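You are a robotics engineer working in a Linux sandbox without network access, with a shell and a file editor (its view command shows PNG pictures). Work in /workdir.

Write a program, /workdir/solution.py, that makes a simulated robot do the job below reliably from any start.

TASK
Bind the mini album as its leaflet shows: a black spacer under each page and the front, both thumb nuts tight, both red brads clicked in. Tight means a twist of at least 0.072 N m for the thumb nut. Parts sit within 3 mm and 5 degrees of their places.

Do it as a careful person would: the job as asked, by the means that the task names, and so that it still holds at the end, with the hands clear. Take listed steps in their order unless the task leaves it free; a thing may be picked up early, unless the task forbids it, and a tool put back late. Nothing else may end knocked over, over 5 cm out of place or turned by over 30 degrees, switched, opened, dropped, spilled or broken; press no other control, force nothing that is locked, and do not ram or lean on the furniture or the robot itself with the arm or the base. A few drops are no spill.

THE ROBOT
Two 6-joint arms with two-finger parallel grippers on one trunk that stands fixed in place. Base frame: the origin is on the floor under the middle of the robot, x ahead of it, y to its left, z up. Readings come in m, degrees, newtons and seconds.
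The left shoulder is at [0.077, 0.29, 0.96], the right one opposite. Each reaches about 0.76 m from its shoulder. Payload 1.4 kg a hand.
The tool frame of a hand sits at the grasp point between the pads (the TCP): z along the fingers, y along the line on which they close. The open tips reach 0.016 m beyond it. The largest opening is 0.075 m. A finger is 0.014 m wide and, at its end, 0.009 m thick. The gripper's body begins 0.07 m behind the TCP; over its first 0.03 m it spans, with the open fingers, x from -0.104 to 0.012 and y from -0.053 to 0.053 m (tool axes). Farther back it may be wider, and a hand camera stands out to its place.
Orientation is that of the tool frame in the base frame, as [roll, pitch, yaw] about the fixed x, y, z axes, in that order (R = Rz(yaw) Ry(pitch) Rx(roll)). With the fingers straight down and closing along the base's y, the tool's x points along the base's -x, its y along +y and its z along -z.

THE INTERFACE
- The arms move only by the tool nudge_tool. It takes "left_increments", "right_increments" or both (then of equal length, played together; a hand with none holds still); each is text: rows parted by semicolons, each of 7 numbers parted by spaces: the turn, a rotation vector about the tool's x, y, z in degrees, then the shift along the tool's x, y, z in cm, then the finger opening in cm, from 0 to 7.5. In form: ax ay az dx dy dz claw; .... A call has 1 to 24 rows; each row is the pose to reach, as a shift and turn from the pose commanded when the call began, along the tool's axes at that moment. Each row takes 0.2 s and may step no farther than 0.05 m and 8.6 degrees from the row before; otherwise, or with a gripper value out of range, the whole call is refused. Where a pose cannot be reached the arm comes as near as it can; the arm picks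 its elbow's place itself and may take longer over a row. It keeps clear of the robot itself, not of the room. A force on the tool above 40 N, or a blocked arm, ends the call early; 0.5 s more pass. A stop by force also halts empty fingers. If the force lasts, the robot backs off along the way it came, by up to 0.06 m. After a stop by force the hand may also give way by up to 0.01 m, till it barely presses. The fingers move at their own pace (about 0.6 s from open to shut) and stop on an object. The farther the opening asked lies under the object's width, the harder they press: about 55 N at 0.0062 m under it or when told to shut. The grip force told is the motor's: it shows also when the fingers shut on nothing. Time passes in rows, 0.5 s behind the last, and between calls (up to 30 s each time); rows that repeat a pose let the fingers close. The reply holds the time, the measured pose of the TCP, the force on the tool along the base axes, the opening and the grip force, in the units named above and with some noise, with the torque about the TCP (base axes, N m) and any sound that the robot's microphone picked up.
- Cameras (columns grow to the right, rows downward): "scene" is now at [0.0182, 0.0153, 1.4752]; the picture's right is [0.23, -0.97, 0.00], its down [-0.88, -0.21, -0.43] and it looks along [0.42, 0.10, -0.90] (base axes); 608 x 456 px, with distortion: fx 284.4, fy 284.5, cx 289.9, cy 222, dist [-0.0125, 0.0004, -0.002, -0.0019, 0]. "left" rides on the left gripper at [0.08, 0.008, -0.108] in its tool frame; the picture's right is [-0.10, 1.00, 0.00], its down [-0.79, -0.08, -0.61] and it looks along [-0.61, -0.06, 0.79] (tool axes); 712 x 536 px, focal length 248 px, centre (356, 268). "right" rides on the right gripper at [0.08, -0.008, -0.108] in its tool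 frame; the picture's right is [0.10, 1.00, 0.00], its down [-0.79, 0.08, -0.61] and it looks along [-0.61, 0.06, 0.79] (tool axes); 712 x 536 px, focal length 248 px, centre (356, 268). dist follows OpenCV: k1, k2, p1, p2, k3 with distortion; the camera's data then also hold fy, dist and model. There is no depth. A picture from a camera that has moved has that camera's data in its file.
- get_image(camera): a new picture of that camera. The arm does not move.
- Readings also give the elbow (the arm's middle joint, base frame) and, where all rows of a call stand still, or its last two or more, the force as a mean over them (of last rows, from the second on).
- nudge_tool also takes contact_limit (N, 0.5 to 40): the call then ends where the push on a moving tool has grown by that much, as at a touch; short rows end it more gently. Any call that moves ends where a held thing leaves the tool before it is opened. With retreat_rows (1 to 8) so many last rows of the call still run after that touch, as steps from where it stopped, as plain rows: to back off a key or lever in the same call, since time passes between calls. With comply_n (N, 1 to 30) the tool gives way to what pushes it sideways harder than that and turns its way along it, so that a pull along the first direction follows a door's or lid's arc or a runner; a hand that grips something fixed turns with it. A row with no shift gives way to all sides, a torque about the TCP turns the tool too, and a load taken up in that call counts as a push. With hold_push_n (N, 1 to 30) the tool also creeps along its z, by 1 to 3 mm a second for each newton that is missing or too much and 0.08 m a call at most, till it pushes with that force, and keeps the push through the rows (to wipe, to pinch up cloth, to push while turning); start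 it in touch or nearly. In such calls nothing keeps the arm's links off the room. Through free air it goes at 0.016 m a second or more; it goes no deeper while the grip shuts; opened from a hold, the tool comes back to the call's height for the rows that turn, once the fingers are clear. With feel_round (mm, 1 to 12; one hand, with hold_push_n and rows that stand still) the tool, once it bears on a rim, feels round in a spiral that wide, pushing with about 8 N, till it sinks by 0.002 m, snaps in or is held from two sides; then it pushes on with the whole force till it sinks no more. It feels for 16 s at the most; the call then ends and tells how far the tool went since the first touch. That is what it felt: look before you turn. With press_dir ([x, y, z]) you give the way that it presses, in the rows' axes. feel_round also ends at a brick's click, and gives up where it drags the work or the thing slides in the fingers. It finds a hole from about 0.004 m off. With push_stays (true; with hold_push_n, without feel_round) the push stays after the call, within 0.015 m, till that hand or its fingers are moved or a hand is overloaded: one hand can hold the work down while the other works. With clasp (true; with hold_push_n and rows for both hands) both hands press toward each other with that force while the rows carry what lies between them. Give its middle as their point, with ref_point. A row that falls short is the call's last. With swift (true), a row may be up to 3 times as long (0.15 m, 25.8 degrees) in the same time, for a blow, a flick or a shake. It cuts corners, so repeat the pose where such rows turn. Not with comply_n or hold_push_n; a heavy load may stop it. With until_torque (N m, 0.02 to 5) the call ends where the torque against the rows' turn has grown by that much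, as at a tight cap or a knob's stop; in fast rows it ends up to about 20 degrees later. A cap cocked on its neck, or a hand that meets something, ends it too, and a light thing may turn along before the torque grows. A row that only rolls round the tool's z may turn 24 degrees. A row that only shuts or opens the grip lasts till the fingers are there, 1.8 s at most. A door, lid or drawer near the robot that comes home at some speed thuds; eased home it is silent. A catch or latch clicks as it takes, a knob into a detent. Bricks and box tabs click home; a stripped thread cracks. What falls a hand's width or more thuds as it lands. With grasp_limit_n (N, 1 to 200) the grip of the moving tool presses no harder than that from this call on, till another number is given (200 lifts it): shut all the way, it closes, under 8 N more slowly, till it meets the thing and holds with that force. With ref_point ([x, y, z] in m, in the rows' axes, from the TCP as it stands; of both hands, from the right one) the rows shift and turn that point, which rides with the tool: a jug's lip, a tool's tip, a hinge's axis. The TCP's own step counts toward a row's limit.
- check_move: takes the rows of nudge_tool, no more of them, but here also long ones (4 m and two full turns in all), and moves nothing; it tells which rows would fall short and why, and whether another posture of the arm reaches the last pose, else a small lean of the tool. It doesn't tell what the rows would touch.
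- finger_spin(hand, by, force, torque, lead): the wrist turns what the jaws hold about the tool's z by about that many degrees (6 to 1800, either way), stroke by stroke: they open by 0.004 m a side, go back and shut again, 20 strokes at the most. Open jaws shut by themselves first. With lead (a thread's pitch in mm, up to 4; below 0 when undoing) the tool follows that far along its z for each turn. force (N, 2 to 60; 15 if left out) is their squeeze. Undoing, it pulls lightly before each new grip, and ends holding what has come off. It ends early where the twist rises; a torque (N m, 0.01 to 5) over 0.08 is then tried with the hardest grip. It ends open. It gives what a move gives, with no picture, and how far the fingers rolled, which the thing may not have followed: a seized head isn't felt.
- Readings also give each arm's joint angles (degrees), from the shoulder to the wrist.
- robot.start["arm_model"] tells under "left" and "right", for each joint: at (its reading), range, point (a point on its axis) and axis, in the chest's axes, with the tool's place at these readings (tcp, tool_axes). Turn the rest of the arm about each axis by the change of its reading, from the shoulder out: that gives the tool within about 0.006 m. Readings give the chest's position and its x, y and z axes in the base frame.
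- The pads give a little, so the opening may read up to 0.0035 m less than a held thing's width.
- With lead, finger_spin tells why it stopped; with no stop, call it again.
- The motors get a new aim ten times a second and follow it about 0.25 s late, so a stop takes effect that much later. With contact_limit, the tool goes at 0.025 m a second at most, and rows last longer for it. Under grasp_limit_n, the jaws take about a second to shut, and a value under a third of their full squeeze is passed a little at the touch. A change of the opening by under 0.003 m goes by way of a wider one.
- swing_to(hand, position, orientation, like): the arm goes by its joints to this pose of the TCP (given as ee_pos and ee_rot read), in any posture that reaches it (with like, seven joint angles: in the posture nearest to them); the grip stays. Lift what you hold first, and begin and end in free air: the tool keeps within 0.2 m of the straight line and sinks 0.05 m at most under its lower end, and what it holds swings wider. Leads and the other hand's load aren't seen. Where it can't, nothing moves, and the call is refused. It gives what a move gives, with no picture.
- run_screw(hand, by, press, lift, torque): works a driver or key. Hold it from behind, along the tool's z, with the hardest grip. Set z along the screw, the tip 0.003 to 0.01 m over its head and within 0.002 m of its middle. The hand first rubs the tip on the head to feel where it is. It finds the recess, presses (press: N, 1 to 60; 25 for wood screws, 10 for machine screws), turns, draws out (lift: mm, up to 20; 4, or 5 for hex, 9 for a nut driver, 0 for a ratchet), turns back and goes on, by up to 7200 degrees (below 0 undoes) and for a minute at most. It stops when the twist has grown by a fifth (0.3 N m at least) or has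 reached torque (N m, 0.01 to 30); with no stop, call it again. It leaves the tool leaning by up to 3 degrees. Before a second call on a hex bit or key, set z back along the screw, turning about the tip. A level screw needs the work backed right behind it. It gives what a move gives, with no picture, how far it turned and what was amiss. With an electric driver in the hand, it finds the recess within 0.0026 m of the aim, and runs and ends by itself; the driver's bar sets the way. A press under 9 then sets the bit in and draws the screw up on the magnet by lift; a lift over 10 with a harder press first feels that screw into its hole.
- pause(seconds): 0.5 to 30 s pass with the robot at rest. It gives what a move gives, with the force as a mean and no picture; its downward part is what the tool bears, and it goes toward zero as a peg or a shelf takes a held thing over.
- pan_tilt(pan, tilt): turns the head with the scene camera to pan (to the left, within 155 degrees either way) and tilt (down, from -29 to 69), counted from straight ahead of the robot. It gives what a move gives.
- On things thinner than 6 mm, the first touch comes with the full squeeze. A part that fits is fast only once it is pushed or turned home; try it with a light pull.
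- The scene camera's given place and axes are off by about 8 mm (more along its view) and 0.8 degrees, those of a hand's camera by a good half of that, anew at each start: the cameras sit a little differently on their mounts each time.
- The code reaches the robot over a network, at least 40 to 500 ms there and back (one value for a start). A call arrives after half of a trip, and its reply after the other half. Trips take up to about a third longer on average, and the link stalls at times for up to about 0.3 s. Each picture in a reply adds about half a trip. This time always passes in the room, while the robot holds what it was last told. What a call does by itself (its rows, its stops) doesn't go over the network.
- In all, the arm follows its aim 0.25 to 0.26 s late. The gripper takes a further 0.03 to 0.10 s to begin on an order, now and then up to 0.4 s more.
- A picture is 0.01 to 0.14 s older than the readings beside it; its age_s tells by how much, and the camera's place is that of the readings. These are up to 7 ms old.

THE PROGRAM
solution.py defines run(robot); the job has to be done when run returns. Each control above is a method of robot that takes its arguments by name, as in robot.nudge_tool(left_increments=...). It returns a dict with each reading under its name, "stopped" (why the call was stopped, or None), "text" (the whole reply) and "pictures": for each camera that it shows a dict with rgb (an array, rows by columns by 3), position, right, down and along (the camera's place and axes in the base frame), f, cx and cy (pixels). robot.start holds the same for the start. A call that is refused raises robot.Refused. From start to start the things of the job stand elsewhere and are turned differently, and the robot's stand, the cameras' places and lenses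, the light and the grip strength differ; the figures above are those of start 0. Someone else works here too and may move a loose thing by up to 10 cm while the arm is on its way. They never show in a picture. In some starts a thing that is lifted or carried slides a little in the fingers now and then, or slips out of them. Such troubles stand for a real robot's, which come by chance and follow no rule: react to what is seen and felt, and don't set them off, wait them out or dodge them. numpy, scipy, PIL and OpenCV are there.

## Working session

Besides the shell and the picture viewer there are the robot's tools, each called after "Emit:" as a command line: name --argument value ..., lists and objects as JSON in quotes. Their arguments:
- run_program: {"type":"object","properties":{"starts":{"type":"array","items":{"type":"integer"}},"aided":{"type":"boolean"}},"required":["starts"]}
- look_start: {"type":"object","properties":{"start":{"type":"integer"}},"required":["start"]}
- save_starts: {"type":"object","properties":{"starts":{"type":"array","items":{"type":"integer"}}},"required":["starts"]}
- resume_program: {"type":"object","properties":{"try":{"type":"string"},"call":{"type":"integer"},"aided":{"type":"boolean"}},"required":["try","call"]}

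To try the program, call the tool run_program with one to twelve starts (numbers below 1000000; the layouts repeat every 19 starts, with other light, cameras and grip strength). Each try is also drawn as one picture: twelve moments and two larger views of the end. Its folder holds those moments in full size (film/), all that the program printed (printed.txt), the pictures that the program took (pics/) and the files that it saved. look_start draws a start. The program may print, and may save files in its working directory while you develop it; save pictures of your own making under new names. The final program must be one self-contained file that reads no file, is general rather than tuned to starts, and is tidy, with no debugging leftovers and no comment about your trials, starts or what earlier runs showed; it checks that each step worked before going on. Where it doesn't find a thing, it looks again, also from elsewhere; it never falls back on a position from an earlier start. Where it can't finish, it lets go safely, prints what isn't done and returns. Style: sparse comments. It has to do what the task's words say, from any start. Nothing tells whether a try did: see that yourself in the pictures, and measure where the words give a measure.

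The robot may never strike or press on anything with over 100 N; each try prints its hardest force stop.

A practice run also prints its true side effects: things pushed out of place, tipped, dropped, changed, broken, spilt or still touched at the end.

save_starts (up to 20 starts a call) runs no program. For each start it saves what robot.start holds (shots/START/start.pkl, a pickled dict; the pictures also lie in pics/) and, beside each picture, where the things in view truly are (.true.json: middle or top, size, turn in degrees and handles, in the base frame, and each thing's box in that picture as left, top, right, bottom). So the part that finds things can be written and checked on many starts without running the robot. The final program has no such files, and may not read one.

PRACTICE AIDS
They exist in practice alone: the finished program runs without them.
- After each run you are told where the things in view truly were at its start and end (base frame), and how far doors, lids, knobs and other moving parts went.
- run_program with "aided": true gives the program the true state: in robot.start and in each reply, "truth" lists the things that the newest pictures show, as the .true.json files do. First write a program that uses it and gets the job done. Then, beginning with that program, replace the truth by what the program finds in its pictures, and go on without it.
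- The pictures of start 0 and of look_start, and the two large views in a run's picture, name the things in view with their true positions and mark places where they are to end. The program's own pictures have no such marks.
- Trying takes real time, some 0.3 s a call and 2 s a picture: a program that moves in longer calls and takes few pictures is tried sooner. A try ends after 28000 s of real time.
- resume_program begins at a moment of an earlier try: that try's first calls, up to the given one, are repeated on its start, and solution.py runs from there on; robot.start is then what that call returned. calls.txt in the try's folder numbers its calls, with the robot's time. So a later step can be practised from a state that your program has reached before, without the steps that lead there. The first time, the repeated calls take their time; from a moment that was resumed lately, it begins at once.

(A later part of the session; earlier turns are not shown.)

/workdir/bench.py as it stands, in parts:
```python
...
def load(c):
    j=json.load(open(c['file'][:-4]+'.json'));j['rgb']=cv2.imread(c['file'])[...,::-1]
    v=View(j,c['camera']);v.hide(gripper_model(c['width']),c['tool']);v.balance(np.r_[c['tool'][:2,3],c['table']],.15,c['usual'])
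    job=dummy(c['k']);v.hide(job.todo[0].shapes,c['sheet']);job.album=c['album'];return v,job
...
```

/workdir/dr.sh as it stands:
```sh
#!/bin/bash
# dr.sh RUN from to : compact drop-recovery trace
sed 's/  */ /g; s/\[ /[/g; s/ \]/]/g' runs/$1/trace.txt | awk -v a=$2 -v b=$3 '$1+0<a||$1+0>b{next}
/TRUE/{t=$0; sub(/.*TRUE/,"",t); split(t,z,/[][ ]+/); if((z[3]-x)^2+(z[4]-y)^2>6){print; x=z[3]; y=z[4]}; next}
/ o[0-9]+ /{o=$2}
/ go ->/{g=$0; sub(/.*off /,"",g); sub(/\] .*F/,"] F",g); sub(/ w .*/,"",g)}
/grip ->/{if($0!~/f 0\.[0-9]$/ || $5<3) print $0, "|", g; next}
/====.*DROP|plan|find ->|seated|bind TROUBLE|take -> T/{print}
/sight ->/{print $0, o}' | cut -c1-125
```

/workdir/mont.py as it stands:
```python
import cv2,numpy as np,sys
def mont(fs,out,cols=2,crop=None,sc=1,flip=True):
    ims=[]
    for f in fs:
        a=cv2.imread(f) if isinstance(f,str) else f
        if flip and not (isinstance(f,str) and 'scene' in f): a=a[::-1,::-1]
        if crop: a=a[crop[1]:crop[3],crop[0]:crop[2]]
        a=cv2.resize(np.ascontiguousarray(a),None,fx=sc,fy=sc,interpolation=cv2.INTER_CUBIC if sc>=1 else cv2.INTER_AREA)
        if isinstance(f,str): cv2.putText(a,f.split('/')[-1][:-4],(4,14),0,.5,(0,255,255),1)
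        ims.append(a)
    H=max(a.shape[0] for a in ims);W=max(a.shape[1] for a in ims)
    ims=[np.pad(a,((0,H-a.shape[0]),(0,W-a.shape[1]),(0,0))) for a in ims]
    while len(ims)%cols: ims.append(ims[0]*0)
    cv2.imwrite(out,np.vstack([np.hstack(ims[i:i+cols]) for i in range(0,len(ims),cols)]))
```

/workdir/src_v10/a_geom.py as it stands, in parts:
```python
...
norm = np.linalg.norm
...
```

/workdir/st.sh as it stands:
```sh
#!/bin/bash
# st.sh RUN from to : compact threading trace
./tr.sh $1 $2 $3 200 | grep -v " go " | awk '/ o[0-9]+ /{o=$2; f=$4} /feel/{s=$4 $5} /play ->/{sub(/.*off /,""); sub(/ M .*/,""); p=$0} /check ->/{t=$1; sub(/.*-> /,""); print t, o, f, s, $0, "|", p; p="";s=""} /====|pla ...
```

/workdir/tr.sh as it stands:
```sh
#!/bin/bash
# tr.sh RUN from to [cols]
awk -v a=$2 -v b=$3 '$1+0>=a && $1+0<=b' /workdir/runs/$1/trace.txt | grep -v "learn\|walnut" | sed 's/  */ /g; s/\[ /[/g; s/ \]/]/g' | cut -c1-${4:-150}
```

```bash
cd /workdir && python3 - <<'E'
import pickle,numpy as np
np.set_printoptions(suppress=True,precision=1,linewidth=200)
L=pickle.load(open('runs/023_start67/log.pkl','rb'))
for l in L:
    if l[0]=='sense' and l[1]=='right' and 60<l[7]<135:
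        print('%.1f'%l[7],np.degrees(l[2]),l[3][:3,3]*1000,l[4],l[5])
    if l[0]=='step' and l[1]=='right' and 60<t<135: print('      goal',np.degrees(l[3]))
    if l[0]=='sense': t=l[7]
E
./tr.sh 023_start67 97 135 130 | grep -v "TEXT\|STOPPED"
```

```text
61.7 [41.9 44.2 66.9 68.7 89.6  0.3] [364.6 -24.3 876.2] [-5.9, -6.5, -0.6] [0.11, -0.02, -0.04]
      goal [41.9 44.3 66.3 69.4 90.  -0. ]
66.4 [ 47.5  29.7  96.   49.3  76.  -69.6] [324.  -12.  848.8] [1.1, 2.3, 0.2] [0.02, -0.01, -0.04]
      goal [ 47.6  30.   95.8  48.8  76.  -68.6]
70.9 [41.8 35.5 88.4 31.  90.2  0.1] [412.7  14.2 851.6] [-1.0, 0.2, 0.2] [-0.08, 0.03, -0.02]
      goal [41.9 35.2 88.5 31.3 90.  -0. ]
75.7 [ 36.   29.5  96.1  49.2 104.2  68.6] [376.8 -71.3 850.4] [-3.9, -3.0, -0.3] [0.01, -0.09, 0.02]
      goal [ 36.1  30.   95.8  48.8 104.   68.6]
80.4 [41.9 37.7 86.4 56.1 89.7 -0.3] [337.5 -49.8 841.2] [-2.8, -3.7, -0.1] [0.02, -0.04, -0.09]
      goal [41.9 36.9 87.2 55.9 90.  -0. ]
86.8 [ 31.9  66.3  35.3  53.6  83.9 -11.5] [544.1  11.4 839.7] [-11.5, -5.5, -1.0] [0.01, -0.09, -0.02]
      goal [ 32.1  67.7  33.1  55.1  83.8 -11.3]
88.5 [ 32.3  67.8  34.6  53.5  83.9 -11.2] [541.7  14.9 829. ] [9.3, 4.8, -0.1] [-0.05, 0.03, 0.03]
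      goal [ 32.1  67.6  35.   53.1  83.9 -11.3]
91.3 [ 32.   74.3  30.7  51.5  84.1 -12. ] [549.8  15.4 787.8] [11.5, 7.1, -1.0] [0.01, 0.12, -0.04]
      goal [ 32.   73.7  29.7  52.   84.1 -12. ]
92.9 [ 31.8  72.8  28.7  52.8  84.2 -12.1] [557.5  17.  812.3] [9.0, 6.2, -0.5] [-0.02, 0.09, 0.0]
      goal [ 32.   73.7  29.7  52.   84.1 -12. ]
95.5 [ 31.7  76.5  25.5  51.8  83.7 -12.4] [562.7  20.6 794.1] [-11.5, -7.1, 2.9] [-0.1, 0.06, -0.04]
      goal [ 31.9  79.5  21.   55.5  83.9 -12.1]
96.9 [ 31.9  77.   29.3  51.4  83.7 -12.4] [548.3  14.5 769.5] [5.1, 3.0, -1.6] [-0.01, 0.04, -0.01]
98.3 [ 31.9  77.2  27.8  51.2  83.7 -12.3] [553.8  18.  776. ] [8.9, 4.6, 0.9] [-0.06, 0.15, 0.02]
100.4 [ 31.7  76.9  26.7  59.7  83.7 -12.3] [529.7   0.6 778.2] [-12.5, -7.3, -1.2] [-0.01, -0.09, -0.04]
102.3 [ 31.8  75.7  28.   64.6  83.7 -12.3] [510.  -10.5 781.3] [1.4, 0.6, -2.2] [-0.03, 0.06, 0.0]
104.6 [ 31.9  75.2  27.3  70.6  83.6 -12.3] [491.4 -20.2 789.3] [0.3, 0.2, -2.1] [0.03, 0.05, 0.02]
106.9 [ 31.8  76.   27.3  73.   83.6 -12.3] [481.  -28.  783.5] [-2.9, -2.1, -2.9] [-0.01, 0.03, 0.02]
108.8 [ 31.8  72.2  27.8  71.9  83.5 -12.3] [492.4 -21.  813. ] [-31.4, -19.4, -5.9] [0.31, -0.5, 0.01]
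      goal [ 31.8  77.6  17.7  81.   83.6 -12.3]
113.5 [-16.2  -5.6 104.8  81.   91.2 -16.2] [ 250.2 -371.6 1002.8] [1.0, 0.0, 1.1] [0.01, -0.04, -0.03]
      goal [-16.7  -6.  105.7  80.3  90.  -16.7]
127.2 [33.4 59.  51.3 39.9 86.5 -1.7] [537.7  25.8 837.1] [1.9, 0.6, 0.8] [-0.04, 0.01, 0.01]
      goal [32.9 59.  51.1 40.2 86.7 -2.9]
128.8 [32.6 60.  51.6 39.3 86.5 -3.7] [542.3  17.3 826.5] [-0.7, 0.1, 0.7] [0.05, 0.0, -0.07]
      goal [32.9 59.4 52.2 38.6 86.7 -2.9]
131.5 [32.5 61.9 54.7 34.5 87.5 -2.9] [543.7  13.8 796.7] [-3.4, -1.9, 0.6] [0.0, 0.04, 0.01]
      goal [32.7 62.  54.1 34.5 87.4 -2.9]
133.1 [32.9 62.  53.8 34.4 87.9 -2.7] [545.7  19.6 800.8] [-8.4, -6.6, 0.4] [0.06, -0.06, 0.0]
      goal [32.7 62.  54.1 34.5 87.4 -2.9]
 97 go TROUBLE the right arm was stopped: stopped in row 2 (right hand): the force on the tool passed its limit at 40 N (the readi
 97 take TROUBLE the right arm was stopped: stopped in row 2 (right hand): the force on the tool passed its limit at 40 N (the rea
 97 bind TROUBLE the right arm was stopped: stopped in row 2 (right hand): the force on the tool passed its limit at 40 N (the rea
 97 recover spacer
 98 grip -> w 33.4 f 0.0
 100 go TROUBLE the right arm was stopped: stopped in row 5 (right hand): the force on the tool passed its limit at 40 N (the read
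 100 recover TROUBLE the right arm was stopped: stopped in row 5 (right hand): the force on the tool passed its limit at 40 N (the
 100 find spacer
 102 go TROUBLE the right arm was stopped: stopped in row 4 (right hand): the force on the tool passed its limit at 40 N (the read
 105 go TROUBLE the right arm was stopped: stopped in row 4 (right hand): the force on the tool passed its limit at 40 N (the read
 107 go TROUBLE the right arm was stopped: stopped in row 3 (right hand): the force on the tool passed its limit at 40 N (the read
 109 go -> [473. -36. 808.] x2 off [11.41 7.51 0.07] [2.4 -3.63 0.01] F [-31.4, -19.4, -5.9] w 74.9
 114 go -> [244. -369. 1001.] x1 off [0.45 -1.4 3.07] [-1.14 0.47 0.23] F [1.0, 0.0, 1.1] w 74.9
 117 go -> [387. 50. 904.] x1 off [4.93 -2.05 1.71] [-0.46 0.14 0.64] F [4.7, -3.9, 1.8] w 74.8
 117 TRUE back [-0. 0. 18.] y-45 t0
 117 o016 black 0.97 145 [1.58 -4.06 -1.04 0.02 0.09 1.24] (4 fits)
 117 find -> [537.6 16.6 760.] yaw 37.2 lean 0.0
 117 bind ==== spacer call 42
 117 plan -> spacer cost 20 right grip [-7. 0. 13.] tilt 25
 123 go -> [237. 370. 997.] x1 off [-1.92 0.47 0.47] [0.67 -0.49 -0.66] F [-0.7, -0.2, -2.6] w 74.8
 127 go -> [532. 12. 826.] x1 off [-2.58 3.94 -0.93] [0.55 0.34 -0.67] F [1.9, 0.6, 0.8] w 33.4
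 129 go -> [532. 12. 818.] x1 off [0.18 -2.22 -2.44] [-0.5 0.38 0.64] F [-0.7, 0.1, 0.7] w 33.4
 129 o017 black 1.0 188 [-0.01 0. -0.01 -0.01 0.02 -0.] (2 fits)
 129 sight -> True [540.1 12.9 761.1] yaw 36.7 lean 0.8
 133 go -> [535. 9. 788.] x2 off [2.12 0.81 1.63] [0.03 -0.53 -0.38] F [-8.4, -6.6, 0.4] w 33.4
 133 o018 black 0.98 194 [-1.33 0.55 -1.66 0.4 -0.15 -0.14] 
 133 sight -> True [538.7 12.6 759.5] yaw 36.6 lean 0.4
```

```bash
cd /workdir && ./st.sh 023_start86 278 602 | cut -c1-170; ./tr.sh 023_start86 278 602 | grep TRUE | uniq -f1 | cut -c1-80 | head -40
```

```text
 278 seated -> True [-0.29 0.49 1.39 0.11 -0.73 -0.15]
 278 bind ==== spacer call 129
 278 plan -> spacer cost 11 right grip [-5. 0. 13.] tilt 20
307 o051 0.94  [0.27 -10. 16.69 0.27 -10.46 17.52] | 
309 o052 0.91  [-3.02 -1.86 2.2 -3.03 -1.24 1.71] | 
315 o053 0.92 [2.52.5] [-1.05 -0.67 -4.07 -1.05 -0.38 -4.19] | [-3.66 -0.56 -5.4] [-0.13 0.62 0.15] F [-1.0, -0.9, 1.0]
322 o054 0.91 [1.81.7] [-0.99 -0.21 -4.73 -0.99 -0.09 -4.05] | [-0.48 0.34 2.] [-0.09 -0.1 -0.03] F [0.4, 1.4, 4.0]
328 o055 0.84 [3.13.1] [-0.63 -0.32 -5. -0.63 -0.2 -4.74] | [-0.16 -0.34 2.11] [-0.32 0.08 0.11] F [-7.0, -4.2, 5.3]
334 o056 0.9 [2.52.5] [-0.97 0.11 -4.23 -0.97 0.39 -3.87] | [-0.42 0.29 3.01] [0.16 -0.26 0.09] F [1.1, 2.4, 3.6]
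341 o057 0.89 [1.81.7] [-0.81 0.65 -5.04 -0.82 0.58 -4.28] | [-1.38 0.58 2.54] [-0.05 -0.14 0.13] F [-0.6, 2.2, 4.9]
347 o058 0.84 [3.13.1] [-0.71 0.77 -4.95 -0.72 0.85 -4.49] | [-1.13 0.59 2.57] [0.18 -0.11 0.11] F [0.7, 2.9, 4.6]
353 o059 0.86 [2.52.5] [-3.63 0.36 -4.09 -3.63 0.41 -3.92] | [-1.65 0.5 1.73] [0.05 -0.08 0.15] F [-3.5, -3.4, 3.6]
359 o060 0.93 [1.81.7] [-0.26 0.21 -4.06 -0.26 0.71 -4.53] | [-1.1 0.52 2.9] [0.07 -0.1 0.23] F [-3.0, -0.3, 5.6]
366 o061 0.89 [3.13.1] [-0.35 0.67 -5.04 -0.35 0.6 -4.72] | [-0.21 0.52 2.21] [0.17 -0.01 -0.09] F [-2.3, -3.0, 5.1]
372 o062 0.88 [2.52.5] [-0.64 0.78 -5.1 -0.64 0.54 -4.58] | [-0.73 0.61 1.85] [0.41 -0.13 -0.09] F [-1.7, -1.1, 5.9]
379 o063 0.89 [1.81.7] [-0.56 0.2 -4.45 -0.56 0.51 -4.] | [-0.61 0.48 2.07] [0.23 -0.12 0.3] F [-3.5, -1.1, 5.9]
385 o064 0.85 [3.13.1] [-0.77 0.69 -4.33 -0.77 0.72 -4.23] | [-0.95 0.75 3.47] [0.04 -0.23 -0.06] F [2.9, 4.2, 4.1]
391 o065 0.87 [2.52.5] [-0.68 0.64 -4.75 -0.68 0.7 -4.2] | [-0.45 0.63 2.45] [0.06 -0.16 0.06] F [0.9, 2.6, 5.6]
398 o066 0.89 [1.81.7] [-0.48 0.59 -4.22 -0.49 0.47 -3.23] | [-0.8 0.72 2.6] [0.06 0.03 0.04] F [0.2, 2.0, 6.0]
404 o067 0.86 [3.13.1] [-0.48 0.26 -4.42 -0.49 0.79 -4.56] | [-1.52 0.47 3.38] [-0.02 -0.17 0.3] F [0.3, 2.0, 5.1]
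410 o068 0.84 [2.52.5] [-0.29 0.59 -5.08 -0.3 0.64 -4.8] | [0.44 0.33 1.66] [0.31 -0.21 0.02] F [-1.8, -0.1, 5.2]
417 o069 0.86 [1.81.7] [-0.36 0.35 -5.05 -0.38 0.19 -3.24] | [-1. 0.11 2.38] [-0.01 0.01 0.07] F [-1.7, -2.6, 3.3]
423 o070 0.89 [3.13.1] [-0.9 -0.07 -4.39 -0.91 0.78 -4.18] | [-2.47 0.28 2.37] [-0.16 -0.22 0.5] F [-5.2, -5.8, 6.4]
430 o071 0.88 [2.52.5] [-0.46 0.57 -5.17 -0.46 0.66 -4.35] | [0.79 0.64 2.26] [0.39 -0.32 0.09] F [0.3, 1.1, 7.2]
436 o072 0.9 [1.81.7] [-0.92 0.43 -4.69 -0.92 0.78 -3.89] | [-1.01 0.71 2.87] [0.22 -0.45 0.22] F [2.1, 2.0, 6.5]
443 o073 0.85 [3.13.1] [-0.68 0.23 -5.78 -0.72 0.38 -3.14] | [-0.75 0.22 1.64] [0.41 -0.55 0.27] F [-1.1, 2.3, 6.0]
449 o074 0.89 [2.52.5] [-0.59 0.09 -5.06 -0.6 0.64 -4.38] | [-0.56 -0.02 3.15] [-0.17 -0.27 0.22] F [-0.1, 2.5, 6.0]
456 o075 0.87 [1.81.7] [-0.85 0.66 -4.98 -0.86 0.95 -4.1] | [-1.03 0.88 2.41] [0.18 -0.38 0.15] F [2.7, 3.5, 5.1]
462 o076 0.87 [3.13.1] [-0.56 0.39 -5.37 -0.57 0.64 -4.68] | [-0.53 0.12 1.66] [0.23 -0.18 0.19] F [-5.7, -2.6, 7.5]
468 o077 0.88 [2.52.5] [-3.3 0.07 -3.93 -3.3 0.45 -3.98] | [-1.64 0.91 2.22] [0.14 -0.17 0.3] F [1.3, 1.2, 5.2]
475 o078 0.86 [1.81.7] [-3.19 0.07 -4.22 -3.19 0.47 -4.23] | [-1.94 0.26 2.71] [0.08 0.03 0.28] F [2.8, 1.7, 6.0]
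481 o079 0.87 [3.13.1] [-2.99 0.21 -4.07 -2.99 0.31 -4.48] | [-0.95 -0.02 2.05] [-0.17 0.31 0.03] F [-6.3, -4.2, 6.3]
488 o080 0.87 [2.52.5] [-3.11 0.45 -3.56 -3.11 0.59 -3.81] | [-1.92 0.69 3.77] [0.1 0.3 0.09] F [2.0, 2.1, 4.9]
494 o081 0.87 [1.81.7] [-3.02 0.26 -4.19 -3.02 0.47 -4.39] | [-2.06 0.22 2.81] [0.11 0.29 0.11] F [-2.7, -1.2, 5.5]
500 o082 0.87 [3.13.1] [-3.22 0.5 -3.84 -3.22 0.73 -4.16] | [-2.23 0.76 2.93] [0.27 0.23 0.09] F [1.8, 1.2, 5.3]
507 o083 0.88 [2.52.5] [-3.14 0.57 -3.85 -3.14 0.39 -4.05] | [-1.88 0.68 3.01] [0.12 0.22 -0.05] F [1.2, 2.1, 6.7]
513 o084 0.87 [1.81.7] [-0.32 0.19 -3.9 -0.32 0.4 -4.2] | [-1.93 -0.18 2.48] [0.24 0.26 0.04] F [-5.9, -3.3, 5.6]
520 o085 0.86 [3.13.1] [-0.42 0.49 -4.42 -0.42 0.35 -4.15] | [-0.27 0.47 3.25] [0.06 0.2 -0.05] F [-2.1, -0.6, 4.6]
526 o086 0.84 [2.52.5] [-0.4 0.09 -4.11 -0.4 0.4 -4.11] | [-0.38 0.27 2.53] [0.1 -0.06 0.16] F [-3.4, -1.1, 5.7]
533 o087 0.88 [1.81.7] [-3.25 0.28 -3.37 -3.25 0.37 -3.83] | [-0.99 0.44 2.67] [0.34 -0. 0.11] F [-1.3, -1.9, 6.7]
539 o088 0.82 [3.13.1] [-3.22 0.31 -3.27 -3.22 0.32 -3.68] | [-1.86 0.28 3.67] [0.08 0.32 -0.02] F [-0.6, -0.1, 5.6]
 542 recover TROUBLE a pose is out of reach
 542 bind ==== spacer call 223
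 542 plan -> spacer cost 12 right grip [-5. 0. 13.] tilt 20
 546 bind ==== spacer call 225
 546 plan -> spacer cost 11 right grip [-5. 0. 13.] tilt 20
572 o092 0.94  [1.14 -13.19 13.34 1.13 -13.91 14.14] | 
574 o093 0.92  [-0.08 -0.4 3.54 -0.08 -0.36 3.3] | 
581 o094 0.93 [2.52.5] [1.41 0.35 2.22 1.41 0.79 2.41] | [0.47 0.33 0.99] [0.27 0. 0.25] F [-1.3, -1.4, 2.5]
587 o095 0.9 [1.81.7] [-2.94 -1.48 -3.27 -2.94 -1.28 -2.85] | [-1.77 -1.16 -4.75] [-0.43 0.2 0.05] F [1.4, 2.8, 0.1]
593 o096 0.81 [3.13.1] [-3.06 -1.22 -11.23 -3.08 -0.99 -12.92] | [-2.12 -1.53 -4.58] [-0.3 0.44 0.18] F [-2.5, -2.1, 0.1]
597 o097 0.81  [-1.18 -0.87 -20.14 -1.19 -0.8 -21.1] | [0.37 -0.19 0.84] [-0.05 0.61 -0.06] F [0.1, 0.3, 0.9]
 602 seated -> True [0.64 -0.58 0.65 0.4 -1.6 -0.26]
 602 bind ==== cream call 256
 602 plan -> cream cost 6 right grip [-3. 0. 12.] tilt 10
 278 TRUE back [-0. 0. 18.] y-45 t0
 315 TRUE back [0.7 0.7 18.] y-45 t0
 546 TRUE back [0.7 -0.7 18.] y-45 t0
 587 TRUE back [-0. 0. 18.] y-45 t0
 593 TRUE back [-0.7 -0.7 18.] y-45 t0
 597 TRUE back [0.7 -0.7 18.] y-45 t0
```

```bash
cd /workdir && cat ov.py | head -30; ./tr.sh 023_start86 786 830 130 | grep -v TRUE | head -40; python3 ov.py 023_start86 56,70,88,89,90,120 
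```

```text
# ov.py RUN n,n,n [x0 y0 x1 y1] [scale] [cols]
import sys,cv2,numpy as np
from mont import mont
a=sys.argv
d=a[1];ns=[int(x) for x in a[2].split(',')]
crop=tuple(int(x) for x in a[3:7]) if len(a)>6 else None
sc=float(a[7]) if len(a)>7 else .5;cols=int(a[8]) if len(a)>8 else 3
mont([f'runs/{d}/o{n:03d}.jpg' for n in ns],'v/a.png',cols,crop,sc,False)
print(cv2.imread('v/a.png').shape,cv2.imread(f'runs/{d}/o{ns[0]:03d}.jpg').shape)
 786 go -> [364. -6. 835.] x2 off [0.68 -0.07 2.57] [0.03 -0.17 0.14] F [-0.9, 1.0, -1.5] w 66.7
 786 o126 green 0.86 327 [-1.2 0.86 0.14 0.35 -0.07 -0.07] 
 786 seated -> True [-1.33 0.69 0.79 0.3 -0.09 -0.07]
 786 bind ==== spacer call 356
 786 plan -> spacer cost 6 left grip [-4. 0. 13.] tilt 15
 790 go -> [413. 142. 837.] x1 off [0.43 1.93 -0.75] [-0.11 0.06 -0.12] F [0.0, -0.1, -0.1] w 33.6
 791 go -> [413. 142. 830.] x1 off [-1.55 -0.76 -3.12] [0.31 0.31 0.26] F [0.1, 0.8, 1.4] w 33.6
 791 o127 black 0.99 358 [1.65 1.24 -8.95 -1.84 -2.28 -0.42] (11 fits)
 791 sight -> True [417.9 25. 756.3] yaw 133.3 lean 0.7
 791 take -> False
 791 bind ==== spacer call 359
 791 plan -> spacer cost 6 left grip [4. -0. 13.] tilt 15
 795 go -> [411. 141. 837.] x1 off [1.93 -0.74 3.7] [-0.21 -0.57 0.05] F [0.8, 0.5, -0.5] w 33.6
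 799 go -> [415. 28. 837.] x1 off [-0.89 -0.49 -1.2] [0.13 0.08 -0.32] F [1.6, -0.5, 0.2] w 33.6
 800 go -> [415. 28. 814.] x1 off [-0.81 0.99 0.2] [-0.23 0.27 -0.2] F [0.1, -0.1, 0.6] w 33.6
 800 o128 black 0.99 172 [0. 0.01 -0.07 0.06 -0.06 -0.02] (2 fits)
 800 sight -> True [420.4 24.7 758.4] yaw 133.2 lean 0.5
 802 go -> [418. 28. 785.] x1 off [-0.8 -0.54 -0.46] [0.39 -0.02 0.21] F [-4.6, 3.2, 3.5] w 33.6
 802 o129 black 1.0 181 [-0.36 0.85 0.34 0.11 -0.02 0.03] 
 802 sight -> True [420. 23.9 758.7] yaw 133.3 lean 0.7
 804 go -> [417. 27. 776.] x1 off [-0.12 1.23 7.99] [-0.39 0.55 0.31] F [-0.1, -0.7, 5.7] w 33.6
 806 take TROUBLE something is in the way of the fingers
 806 bind TROUBLE something is in the way of the fingers
 806 recover spacer
 807 grip -> w 33.6 f 0.0
 809 go -> [428. 20. 849.] x2 off [1.13 -0.99 2.68] [-0.25 -0.27 0.04] F [6.6, -4.3, -1.3] w 33.6
 809 recover -> [420. 23.9 758.7] yaw 133.3 lean 0.7
 809 bind ==== spacer call 369
 809 plan -> spacer cost 8 left grip [5. -0. 13.] tilt 20
 810 go -> [416. 28. 816.] x1 off [0.18 0.74 1.57] [0.25 0.1 -0.02] F [1.6, -1.3, 0.8] w 33.6
 810 o130 black 0.99 175 [-0.06 0. 0.04 -0.08 0.1 -0.01] (2 fits)
 810 sight -> True [420.3 24.9 758.8] yaw 133.4 lean 1.0
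 814 go -> [417. 29. 785.] x2 off [0.82 -0.22 -0.32] [0.09 0.15 0.28] F [-2.4, 0.1, 0.3] w 33.6
 814 o131 black 1.0 176 [-0.17 0.48 -0.43 -0.36 0.01 -0.05] 
 814 sight -> True [420.1 24.5 758.4] yaw 133.4 lean 0.6
 816 go -> [416. 28. 775.] x1 off [1.06 0.14 8.24] [0.05 0.24 0.01] F [2.3, 0.6, 8.1] w 33.6
 818 take TROUBLE something is in the way of the fingers
 818 bind TROUBLE something is in the way of the fingers
 818 recover spacer
 819 grip -> w 33.6 f 0.0
(842, 1536, 3) (842, 1024, 3)
```

View /workdir/v/a.png

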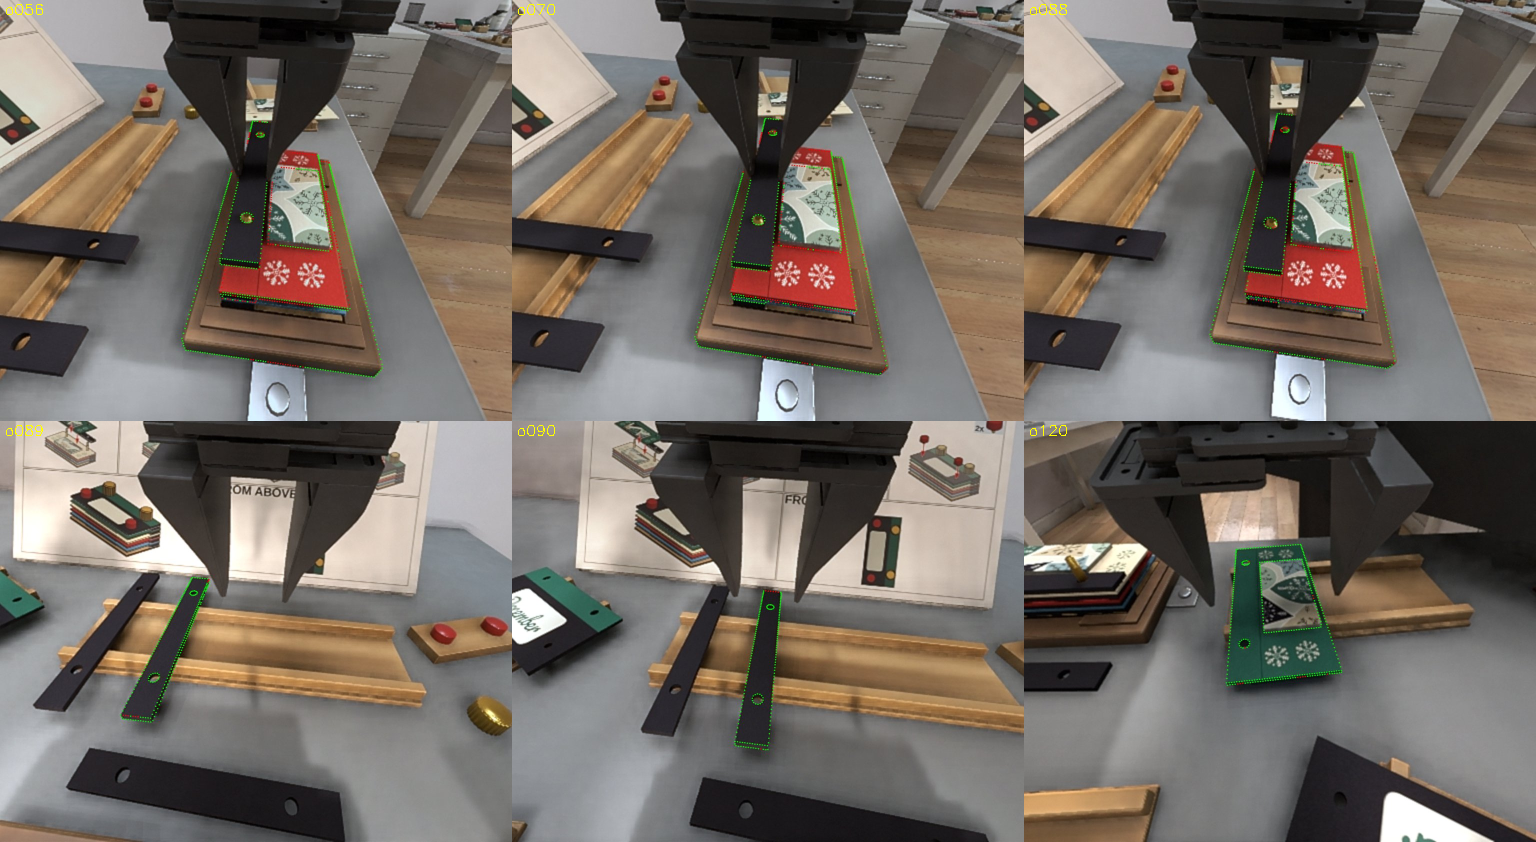

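```bash
cd /workdir && for s in 81 84 88; do t=$(grep "held thing left" runs/023_start$s/trace.txt | head -1 | awk '{print $1}'); echo "== $s $t"; ./dr.sh 023_start$s $((t-25)) $((t+110)) | head -24; done
```

```text
== 81 474
 463 sight -> True [218.3 173.5 758.6] yaw -125.8 lean 0.9 o069
 466 sight -> True [218.2 173.8 758.4] yaw -125.8 lean 0.8 o070
 470 grip -> w 57.0 f 46.9 | [-0.46 0.11 -0.15] F [0.5, 0.4, 1.1]
 470 take -> True
 474 bind TROUBLE the left arm was stopped: stopped in row 5 (left hand): the held thing left the tool; the commanded pose is
 479 find -> [224.2 175.9 759.6] yaw -127.7 lean 0.0
 479 plan -> None
 479 plan -> green cost 6 left grip [-3. 0. 12.] tilt 10
 479 plan -> green cost 8 left grip [-3. 0. 12.] tilt 10
 479 plan -> green cost 41 left grip [-51. 0. 12.] tilt -10
 490 sight -> True [224. 175.2 758.4] yaw -127.8 lean 0.6 o072
 493 sight -> True [224. 175.2 758.1] yaw -127.7 lean 0.7 o073
 499 grip -> w 57.1 f 46.1 | [-2.05 0.26 -1.2] F [-0.5, -1.0, 0.9]
 499 take -> True
 511 plan -> green cost 6 left grip [-3. 0. 12.] tilt 10
 523 sight -> True [293.4 122.6 758.6] yaw -125.9 lean 0.3 o075
 527 sight -> True [293. 122.6 758.3] yaw -125.9 lean 0.3 o076
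 532 grip -> w 56.7 f 46.9 | [-0.38 0.77 -0.27] F [-0.8, 1.3, 0.0]
 532 take -> True
 568 seated -> True [-0.23 -0.68 -0.6 0.52 0.3 0.29]
 568 plan -> spacer cost 7 left grip [-4. 0. 13.] tilt 15
 574 sight -> True [436.1 162.9 757.5] yaw 47.7 lean 0.2 o083
 578 sight -> True [435.8 163.1 757.4] yaw 47.5 lean 0.2 o084
 582 grip -> w 14.6 f 42.3 | [-1.1 -0.66 -0.28] F [-0.6, 1.5, 1.4]
== 84 632
 617 sight -> True [273.1 106.8 770.9] yaw -137.2 lean 0.4 o077
 620 sight -> True [272.6 106.1 771.3] yaw -137.3 lean 0.3 o078
 625 grip -> w 56.9 f 46.7 | [-0.43 -0.51 0.33] F [0.6, 0.9, 1.4]
 625 take -> True
 632 bind TROUBLE the left arm was stopped: stopped in row 9 (left hand): the held thing left the tool; the commanded pose is
 636 find -> [298.6 39.1 770.6] yaw -115.7 lean 0.0
 636 plan -> green cost 6 left grip [-3. 0. 12.] tilt 10
 643 sight -> True [301.9 34.2 768.5] yaw -115.9 lean 12.5 o080
 648 sight -> True [301.4 34.3 768.9] yaw -115.7 lean 12.6 o081
 655 grip -> w 57.1 f 46.5 | [0.42 -0.17 0.6] F [0.0, 2.1, 1.0]
 655 take -> True
 693 seated -> True [-0.8 -0.07 -0.52 0.68 -0.14 -0.08]
 693 plan -> spacer cost 7 left grip [-4. 0. 13.] tilt 15
 701 sight -> True [425.6 106.9 773.1] yaw 45.0 lean 0.6 o088
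 706 sight -> True [425.2 106.6 773.5] yaw 45.2 lean 0.5 o089
 710 grip -> w 14.7 f 41.3 | [-1.83 1.1 -0.93] F [-1.5, 1.6, 0.1]
 710 take -> True
 742 seated -> True [-0.82 0.78 1.26 0.01 0.17 0.06]
 742 plan -> front cost 6 left grip [-3. 0. 12.] tilt 10
== 88 346
 330 grip -> w 56.5 f 50.0 | [1.74 0.2 -1.07] F [-4.4, 0.3, 0.2]
 330 take -> True
 346 bind TROUBLE the right arm was stopped: stopped in row 10 (right hand): the held thing left the tool; the commanded pose
 351 find -> [377.2 -33.4 780.] yaw -45.4 lean 0.0
 351 plan -> spacer cost 14 left grip [-4. 0. 13.] tilt 15
 361 sight -> True [490.1 81.3 772.6] yaw 43.6 lean 0.4 o054
 365 sight -> True [489.4 81.5 771.9] yaw 43.6 lean 0.4 o055
 368 grip -> w 14.4 f 49.9 | [0.65 1.93 0.36] F [1.4, -1.8, 0.8]
 368 take -> True
 406 seated -> True [-1.04 -0.09 2.31 -1.06 0.58 0.12]
 406 plan -> cream cost 13 right grip [-3. 0. 12.] tilt 10
 418 sight -> True [534.6 -155.9 767.7] yaw 50.1 lean 0.3 o063
 422 sight -> True [534.7 -154.8 767.9] yaw 50.2 lean 0.5 o064
 426 grip -> w 56.5 f 50.1 | [-0.56 0.49 -0.01] F [-4.7, -1.4, 0.7]
 426 take -> True
```

```bash
cd /workdir && cat > an90.py <<'E'
import pickle,numpy as np,glob
np.set_printoptions(suppress=True,precision=1,linewidth=200)
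R=[];mins=[]
for d in sorted(glob.glob('runs/023_*')+glob.glob('runs/020_*')):
    L=pickle.load(open(d+'/log.pkl','rb'));last={}
    for l in L:
        if l[0]=='sense': last[l[1]]=l
        if l[0]=='step':
            s=last[l[1]]
            R.append((np.degrees(l[3][2]),np.degrees(l[4]-l[3]),np.linalg.norm(s[4][:2]),np.degrees(abs(l[3]-l[2]).max()),s[7],d[-2:]))
    m=min((r for r in R if r[5]==d[-2:]),key=lambda r:r[0]); mins.append('%s:%.0f@%.0f'%(d[-2:],m[0],m[4]))
print(' '.join(mins))
e=np.array([r[0] for r in R]);E=np.array([r[1] for r in R]);F=np.array([r[2] for r in R])
for a,b in ((10,20),(20,25),(25,30),(30,35),(35,40),(40,50),(50,60),(60,80),(80,120)):
    k=(e>=a)&(e<b)
    if k.any(): print(a,b,k.sum(),'rms',np.round(np.sqrt((E[k]**2).mean(0)),2).tolist(),'F',np.percentile(F[k],[50,90,100]))
E
python3 an90.py
```

```text
43:35@220 44:23@466 45:28@87 46:30@356 47:39@27 48:35@223 49:32@1004 50:12@324 51:36@292 52:34@301 53:29@103 55:30@1776 67:18@109 78:25@314 79:39@106 80:33@427 81:34@1201 82:31@291 83:31@447 84:32@533 85:32@150 86:32@181 87:35@292 88:40@1209
10 20 2 rms [0.0, 4.67, 9.68, 7.24, 0.07, 0.06] F [22.2 34.  36.9]
20 25 3 rms [0.08, 1.8, 3.09, 2.29, 0.22, 0.33] F [ 8.2 12.5 13.5]
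25 30 8 rms [0.13, 0.68, 1.15, 0.77, 0.23, 0.37] F [ 7.3 11.7 13.5]
30 35 57 rms [0.25, 0.56, 2.62, 3.0, 0.43, 0.42] F [ 5.6 13.8 17.5]
35 40 197 rms [0.17, 0.68, 1.23, 1.68, 0.27, 0.28] F [ 5.4 13.1 20. ]
40 50 1213 rms [0.1, 0.42, 0.86, 0.56, 0.18, 0.17] F [ 4.5 12.3 16.5]
50 60 858 rms [0.14, 0.34, 0.7, 0.54, 0.23, 0.2] F [ 3.1 11.  19. ]
60 80 840 rms [0.28, 1.01, 1.78, 0.83, 1.25, 4.46] F [ 2.   7.8 19.5]
80 120 2274 rms [0.33, 0.38, 0.56, 0.83, 0.24, 0.29] F [ 1.8  5.7 16.9]
```

```bash
cd /workdir && cat an61.py | head -30; for s in 67 78 79 80 81 82 83 84 85 87 88; do python3 an61.py 023_start$s; done 2>&1 | awk 'NF>11' | cut -c1-200; cat an70.py; cat ed.py
```

```text
import re,glob,sys,numpy as np
def arr(s): return np.array([float(x) for x in re.findall(r'-?\d+\.?\d*(?:e-?\d+)?',s)])
for f in sorted(glob.glob('runs/%s_start*/trace.txt'%sys.argv[1])):
    out=[];kind=None;seq=[];arm='';fl=0
    def flush():
        if seq: out.append('%s%s:%s'%(kind[:2],arm,','.join(seq)))
    for l in open(f):
        if '====' in l: flush(); kind=l.split()[3];seq=[];fl=0
        if kind in('nut','brad'): break
        if 'plan ->' in l and 'cost' in l: arm=l.split('cost')[1].split()[1][0].upper()
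        if ' feel ' in l: fl=1
        if ' check ->' in l and fl:
            c=arr(l.split('->')[1]); seq.append('%.0f'%(-(c[2]+c[5])/2+0.001))
    print(f[9:16],' '.join(out).replace('-0','0'))
from lib import *
import multiprocessing as mp
def one(a):
    s,seed=a
    class R: start=pickle.load(open('shots/%d/start.pkl'%s,'rb'))
    job=Job(R);rng=np.random.default_rng(seed+100*s)
    sh=rng.normal(size=3)*(5,5,10)*MM
    for arm in job.arms:
        arm.errors[:6]=rng.normal(size=6)*np.array([.7,.7,.7,2,2,2])*DEG;arm.errors[6:9]=np.array([0,-.8,-1])*DEG;arm.errors[9:12]=sh+rng.normal(size=3)*3*MM
    job.album=level(np.array((.377,-.026,.76))+sh,-45*DEG)
    th=json.load(open('shots/%d/pics/000_scene.true.json'%s));th=th['things'] if isinstance(th,dict) else th
    for side in ('left','right'):
        t=json.load(open('shots/%d/pics/000_%s.true.json'%(s,side)));t=t['things'] if isinstance(t,dict) else t
        th+=[x for x in t if not any(np.allclose(x['centre'],y['centre'],atol=.004) and x['name']==y['name'] for y in th)]
    P=[level(np.r_[t['centre'][:2],.76]+sh,t['yaw']*DEG) for t in th if t['name']=='album page']
    near=sorted([T for T in P if T[0,3]<.4],key=lambda T:-T[0,3]);far=[T for T in P if T[0,3]>.4]
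    F=[level(np.r_[t['centre'][:2],.761]+sh,t['yaw']*DEG) for t in th if t['name']=='album front']
    out=[];job.vacant=[]
    for T,sheet,h in [(T,job.todo[1],10) for T in far]+[(T,job.todo[1],h) for T,h in zip(near,(4,22))]+[(T,job.todo[9],28) for T in F]:
        job.height=h*MM;goals=[job.album@job.seat(sheet)]
        way=job.plan(sheet,T,goals);txt='%s%.0f'%(way[1].side[0],way[0]) if way else '--'
        if not way or way[0]>50:
            stops=[V@flip for V in job.vacant if .05<apart(V,T)<.15 for flip in (np.eye(4),HALF_TURN)]
            onward=[job.plan(sheet,V,goals) for V in stops]
            d=job.plan(sheet,T,[V for V,then in zip(stops,onward) if then and then[0]<50])
            txt+='>%s%.0f/%.0f'%(d[1].side[0],d[0],-np.degrees(np.arcsin(d[2][2,0]))) if d else '>NONE'
        job.vacant.append(T);out.append(txt)
    return s,len(near),out
if __name__=='__main__':
    with mp.Pool(2) as p:
        for r in p.map(one,[(s,k) for s in range(19) for k in range(3)]): print(r[0],r[1],*r[2])
def sub(f,a,b,n=1):
    s=open(f).read(); assert s.count(a)>=1,(f,a); assert n==0 or s.count(a)==n,(f,a,s.count(a)); open(f,'w').write(s.replace(a,b))
def cut(f,a,b,new):
    s=open(f).read(); assert s.count(a)==1,(f,a,s.count(a)); i=s.index(a); j=s.index(b,i+len(a)) if b else len(s); open(f,'w').write(s[:i]+new+s[j:])
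A='src/a_geom.py';B='src/b_vision.py';C='src/c_motion.py';D='src/d_task.py';E='src/e_knobs.py';Z='src/z_debug.py'
```

```bash
cd /workdir && python3 an61.py 023 | cut -c1-260; for s in 63 64; do echo == $s; ./dr.sh 021_start$s 100 420 | head -28; done
```

```text
start67 spR:4,12,32 blL:5,11,31 spL:5,12,27 reR:0,0,4,11,25 spR:4,13,22 crR:3,10,20 spR:3,9,12,15 grL:0,2,10,14 spL:5,11 frL:5,10
start78 spR:5,6,14,36 blR:4,8,13,31 spR:4,11,29 reR:2,11,24 spR:4,6,13,24 crR:3,12,18 spR:5,13 grL:4,11 spL:5,5,10 frL:2,8,10
start79 spR:6,8,14,34 blR:0,5,12,30 spR:6,11,27 reR:3,11,23 spL:-2,5,16,23 crR:4,6,13,17 spL:5,7,13 grL:3,7,10 spL:-3,4,9 frL:4,9
start80 spR:4,13,33 blR:3,10,30 spR:4,12,28 reR:4,7,13,26 spR:4,11,21 crR:1,9,13,18 spR:4,7,12 grL:3,10,14 spL:6,7,8,7,8,8,8,8 frL:0,2,8
start81 spR:4,11,33 blR:4,11,32 spR:4,12,29 reR:4,11,26 spR:3,11,23 crR:3,11,22 spR:4,13 grL:4,7,13 spL:5,8,10 frL:5,9
start82 spR:4,10,35 blR:4,8,12,29 spR:4,10,27 reR:3,7,12,24 spR:4,6,12,20 crR:4,11,20 spR:3,7,12,16 grL:2,6,8,12 spL:4,10 frL:5,11
start83 spR:0,4,12,33 blR:3,10,30 spR:4,11,28 reR:2,6,11,25 spR:3,6,13,22 crR:2,9,13,17 spR:4,11 grR:3,6,11,15 spR:4,4,9 frL:4,8
start84 spR:5,6,15,33 blL:0,2,10,30 spR:4,6,12,23 reR:4,7,13,25 spR:4,12,22 crR:3,12,21 spR:5,12,15 grL:6,7,16 spL:6,10 frL:4,10
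start85 spR:5,7,13,34 blR:4,11,31 spR:4,11,28 reR:4,11,24 spR:-1,3,12,20 crR:3,11,23 spL:-1,2,7,11,17 grL:5,7,14 spL:5,8,3 frL:6
start86 spR:3,10,32 blL:4,10,30 spL:-2,-2,6,11,26 reR:4,9,13,25 spR:4,4,5,4,5,5,4,4,5,5,4,4,4,4,4,5,4,4,5,4,4,5,5,5,4,4,4,4,4,4,4,4,4,4,4,3 spR:-2,3,12,21 crR:2,11,18 spR:3,11,17 grL:4,7,11
start87 spR:5,12,33 blR:5,6,14,31 spR:6,6,16,28 reR:2,5,12,23 spR:3,10,21 crR:2,10,20 spR:5,6,14 grR:6,11 spL:-2,2,9,10 frL:3,9
start88 spR:1,3,8,7,8,7,7,8,17,33 blL:4,6,13,30 spL:-2,-2,5,12,25 spL:4,9,14,21 crR:1,1,6,11,17 spL:4,11,16 grL:5,6,13 spL:3,11 frL:5,9
== 63
 100 grip -> w 14.9 f 51.0 | 
 100 take -> True
 127 seated -> True [0.07 0.63 1.2 -0.11 0.35 0.5]
 127 plan -> blue cost 10 left grip [-4. 0. 13.] tilt 15
 134 sight -> True [257.7 121.9 772.7] yaw -136.3 lean 0.6 o025
 135 sight -> True [257.5 121.1 773.] yaw -136.5 lean 0.5 o026
 138 grip -> w 56.7 f 51.2 | [-1.39 0.17 0.26] F [-0.3, -0.5, 0.2]
 138 take -> True
 146 grip -> w 0.3 f 39.7 | [-1.48 -0.12 -1.26] F [-1.3, 2.5, -0.2]
 146 ==== DROP blue 12
 146 bind TROUBLE dropped
 150 find -> [318.3 20.5 777.7] yaw -77.4 lean 0.0
 150 plan -> blue cost 17 left grip [-20. 0. 12.] tilt 30
 154 sight -> True [319.5 18.6 777.9] yaw -77.7 lean 5.6 o028
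 156 sight -> True [319.7 18.3 778.1] yaw -77.7 lean 5.8 o029
 163 grip -> w 0.2 f 49.0 | [1.43 -0.94 1.23] F [1.6, -1.2, 0.4]
 164 plan -> blue cost 17 left grip [-20. 0. 12.] tilt 30
 166 TRUE back [2.8 -9.9 21.] y-55 t3
 166 sight -> True [291.8 31.2 769.4] yaw -132.3 lean 17.7 o030
 166 plan -> blue cost 6 left grip [-3. 0. 12.] tilt 10
 173 sight -> True [292.4 31.9 768.9] yaw -132.4 lean 17.7 o031
 174 sight -> True [291.8 31. 769.8] yaw -132.5 lean 17.9 o032
 179 bind TROUBLE something is in the way of the fingers
 182 plan -> blue cost 8 left grip [-4. 0. 13.] tilt 15
 183 sight -> True [296.8 25.1 770.9] yaw -135.2 lean 20.9 o033
 186 sight -> True [297. 24.7 771.3] yaw -135.0 lean 21.1 o034
 189 bind TROUBLE something is in the way of the fingers
 192 plan -> blue cost 6 left grip [-3. 0. 12.] tilt 10
== 64
 103 find -> [492.5 85.5 770.6] yaw 48.1 lean 0.0
 103 plan -> spacer cost 9 left grip [-4. 0. 13.] tilt 15
 110 sight -> True [494.4 81.8 773.5] yaw 48.1 lean 1.1 o017
 114 sight -> True [494.6 81.7 772.5] yaw 48.2 lean 0.7 o018
 120 grip -> w 14.9 f 50.8 | [2.17 -0.14 1.48] F [-2.0, 1.0, 0.7]
 120 take -> True
 160 seated -> False [0.01 0.85 4.51 -0.45 3.19 0.12]
 160 plan -> spacer cost 7 left grip [-4. 0. 13.] tilt 15
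 163 sight -> True [393.4 2.1 779.6] yaw -45.3 lean 4.9 o026
 165 sight -> True [393.4 1.5 778.6] yaw -45.4 lean 4.4 o027
 169 grip -> w 14.7 f 50.7 | [0.06 1.02 -1.11] F [0.9, 0.6, 0.7]
 169 take -> True
 175 seated -> False [-0.14 0.23 5.22 -0.32 2.86 -0.18]
 175 plan -> spacer cost 7 left grip [-4. 0. 13.] tilt 15
 177 sight -> True [393.5 0.3 777.7] yaw -45.5 lean 3.2 o030
 180 sight -> True [392.8 0.8 778.] yaw -45.7 lean 3.5 o031
 184 grip -> w 14.8 f 50.7 | [0.03 0.45 -0.76] F [-1.1, 0.5, 0.6]
 184 take -> True
 190 seated -> True [-1.27 0.32 2.43 -0.56 0.48 0.26]
 190 plan -> blue cost 19 right grip [0. -0. 12.] tilt 0
 203 sight -> True [258.5 115.8 770.3] yaw -153.5 lean 0.6 o034
 206 sight -> True [259.4 116.7 771.5] yaw -153.5 lean 0.5 o035
 210 grip -> w 56.6 f 50.7 | [-1.82 0.21 0.45] F [1.9, 0.8, 1.1]
 210 take -> True
 220 grip -> w 0.0 f 35.4 | [0.82 -0.25 -0.17] F [3.4, 5.5, -0.6]
 220 ==== DROP blue 9
 220 bind TROUBLE dropped
 230 find -> [311. 45.1 768.5] yaw -99.2 lean 0.0
```

```bash
cd /workdir && ./dr.sh 021_start64 228 330 | head -24; ./dr.sh 021_start58 100 260 | head -30; python3 - <<'E'
from mont import mont
mont(['runs/021_start63/o028.jpg','runs/021_start63/o031.jpg','runs/021_start63/o034.jpg','runs/021_start64/o037.jpg','runs/021_start64/o039.jpg','runs/023_start84/o080.jpg'],'v/a.png',3,None,.5,False)
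E
```

```text
 230 find -> [311. 45.1 768.5] yaw -99.2 lean 0.0
 230 plan -> blue cost 5 left grip [-3. 0. 12.] tilt 10
 236 sight -> True [311.3 43.4 770.3] yaw -99.7 lean 1.7 o037
 238 sight -> True [310.9 43.1 770.5] yaw -99.7 lean 1.8 o038
 250 grip -> w 0.3 f 36.1 | [-0.61 -0.43 3.21] F [-4.4, 1.5, 8.5]
 252 plan -> blue cost 5 left grip [-3. 0. 12.] tilt 10
 255 sight -> True [324. 50.4 768.7] yaw -121.8 lean 20.5 o039
 255 plan -> blue cost 5 left grip [-3. 0. 12.] tilt 10
 263 sight -> True [323.9 51.3 767.1] yaw -121.8 lean 20.5 o040
 266 sight -> True [322.8 51.1 766.4] yaw -121.9 lean 20.9 o041
 273 bind TROUBLE something is in the way of the fingers
 274 plan -> blue cost 7 left grip [-4. 0. 13.] tilt 15
 280 TRUE back [-10.6 0.7 21.] y-45 t2
 280 sight -> True [309.7 59.8 762.6] yaw -130.2 lean 13.9 o042
 284 sight -> True [307.6 63.2 761.7] yaw -137.9 lean 13.1 o043
 289 bind TROUBLE something is in the way of the fingers
 292 plan -> blue cost 8 left grip [-3. 0. 12.] tilt 10
 294 sight -> True [309.2 63.3 760.9] yaw -138.3 lean 13.2 o044
 296 sight -> True [308.8 63. 762.8] yaw -138.5 lean 13.4 o045
 301 bind TROUBLE something is in the way of the fingers
 304 plan -> blue cost 14 right grip [3. -0. 12.] tilt 10
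 317 sight -> True [310.6 62.5 763.8] yaw -138.3 lean 13.2 o046
 320 sight -> True [310.1 63. 764.3] yaw -138.3 lean 13.3 o047
 330 grip -> w 32.9 f 51.0 | [-0.31 -0.73 6.] F [1.0, 0.0, 7.4]
 136 seated -> True [-0.21 0.47 3.05 1.89 1.01 0.06]
 136 plan -> blue cost 12 left grip [-3. 0. 12.] tilt 10
 143 sight -> True [278.2 110.2 756.7] yaw -143.8 lean 0.5 o026
 145 sight -> True [278. 110.1 757.1] yaw -143.7 lean 0.4 o027
 148 grip -> w 56.7 f 52.0 | [-0.35 0.69 -0.21] F [3.3, -2.8, -0.9]
 148 take -> True
 157 grip -> w 0.0 f 38.8 | [-2.35 -0.1 -3.06] F [-1.8, 2.5, -1.1]
 157 ==== DROP blue 14
 157 bind TROUBLE dropped
 169 find -> [333.6 -11.8 774.] yaw -69.5 lean 0.0
 169 plan -> blue cost 14 right grip [15. -0. 12.] tilt 10
 173 sight -> True [338.5 -5.5 765.7] yaw -69.7 lean 8.6 o030
 175 sight -> True [338.4 -5.6 766.] yaw -70.0 lean 9.0 o031
 180 grip -> w 57.4 f 52.2 | [-0.61 -0.31 0.47] F [-0.3, -0.5, 1.1]
 180 take -> True
 185 TRUE back [-0. 8.5 22.] y-44 t4
 200 TRUE back [-1.4 11.3 21.] y-45 t1
 231 TRUE back [-0. 8.5 20.] y-46 t3
```

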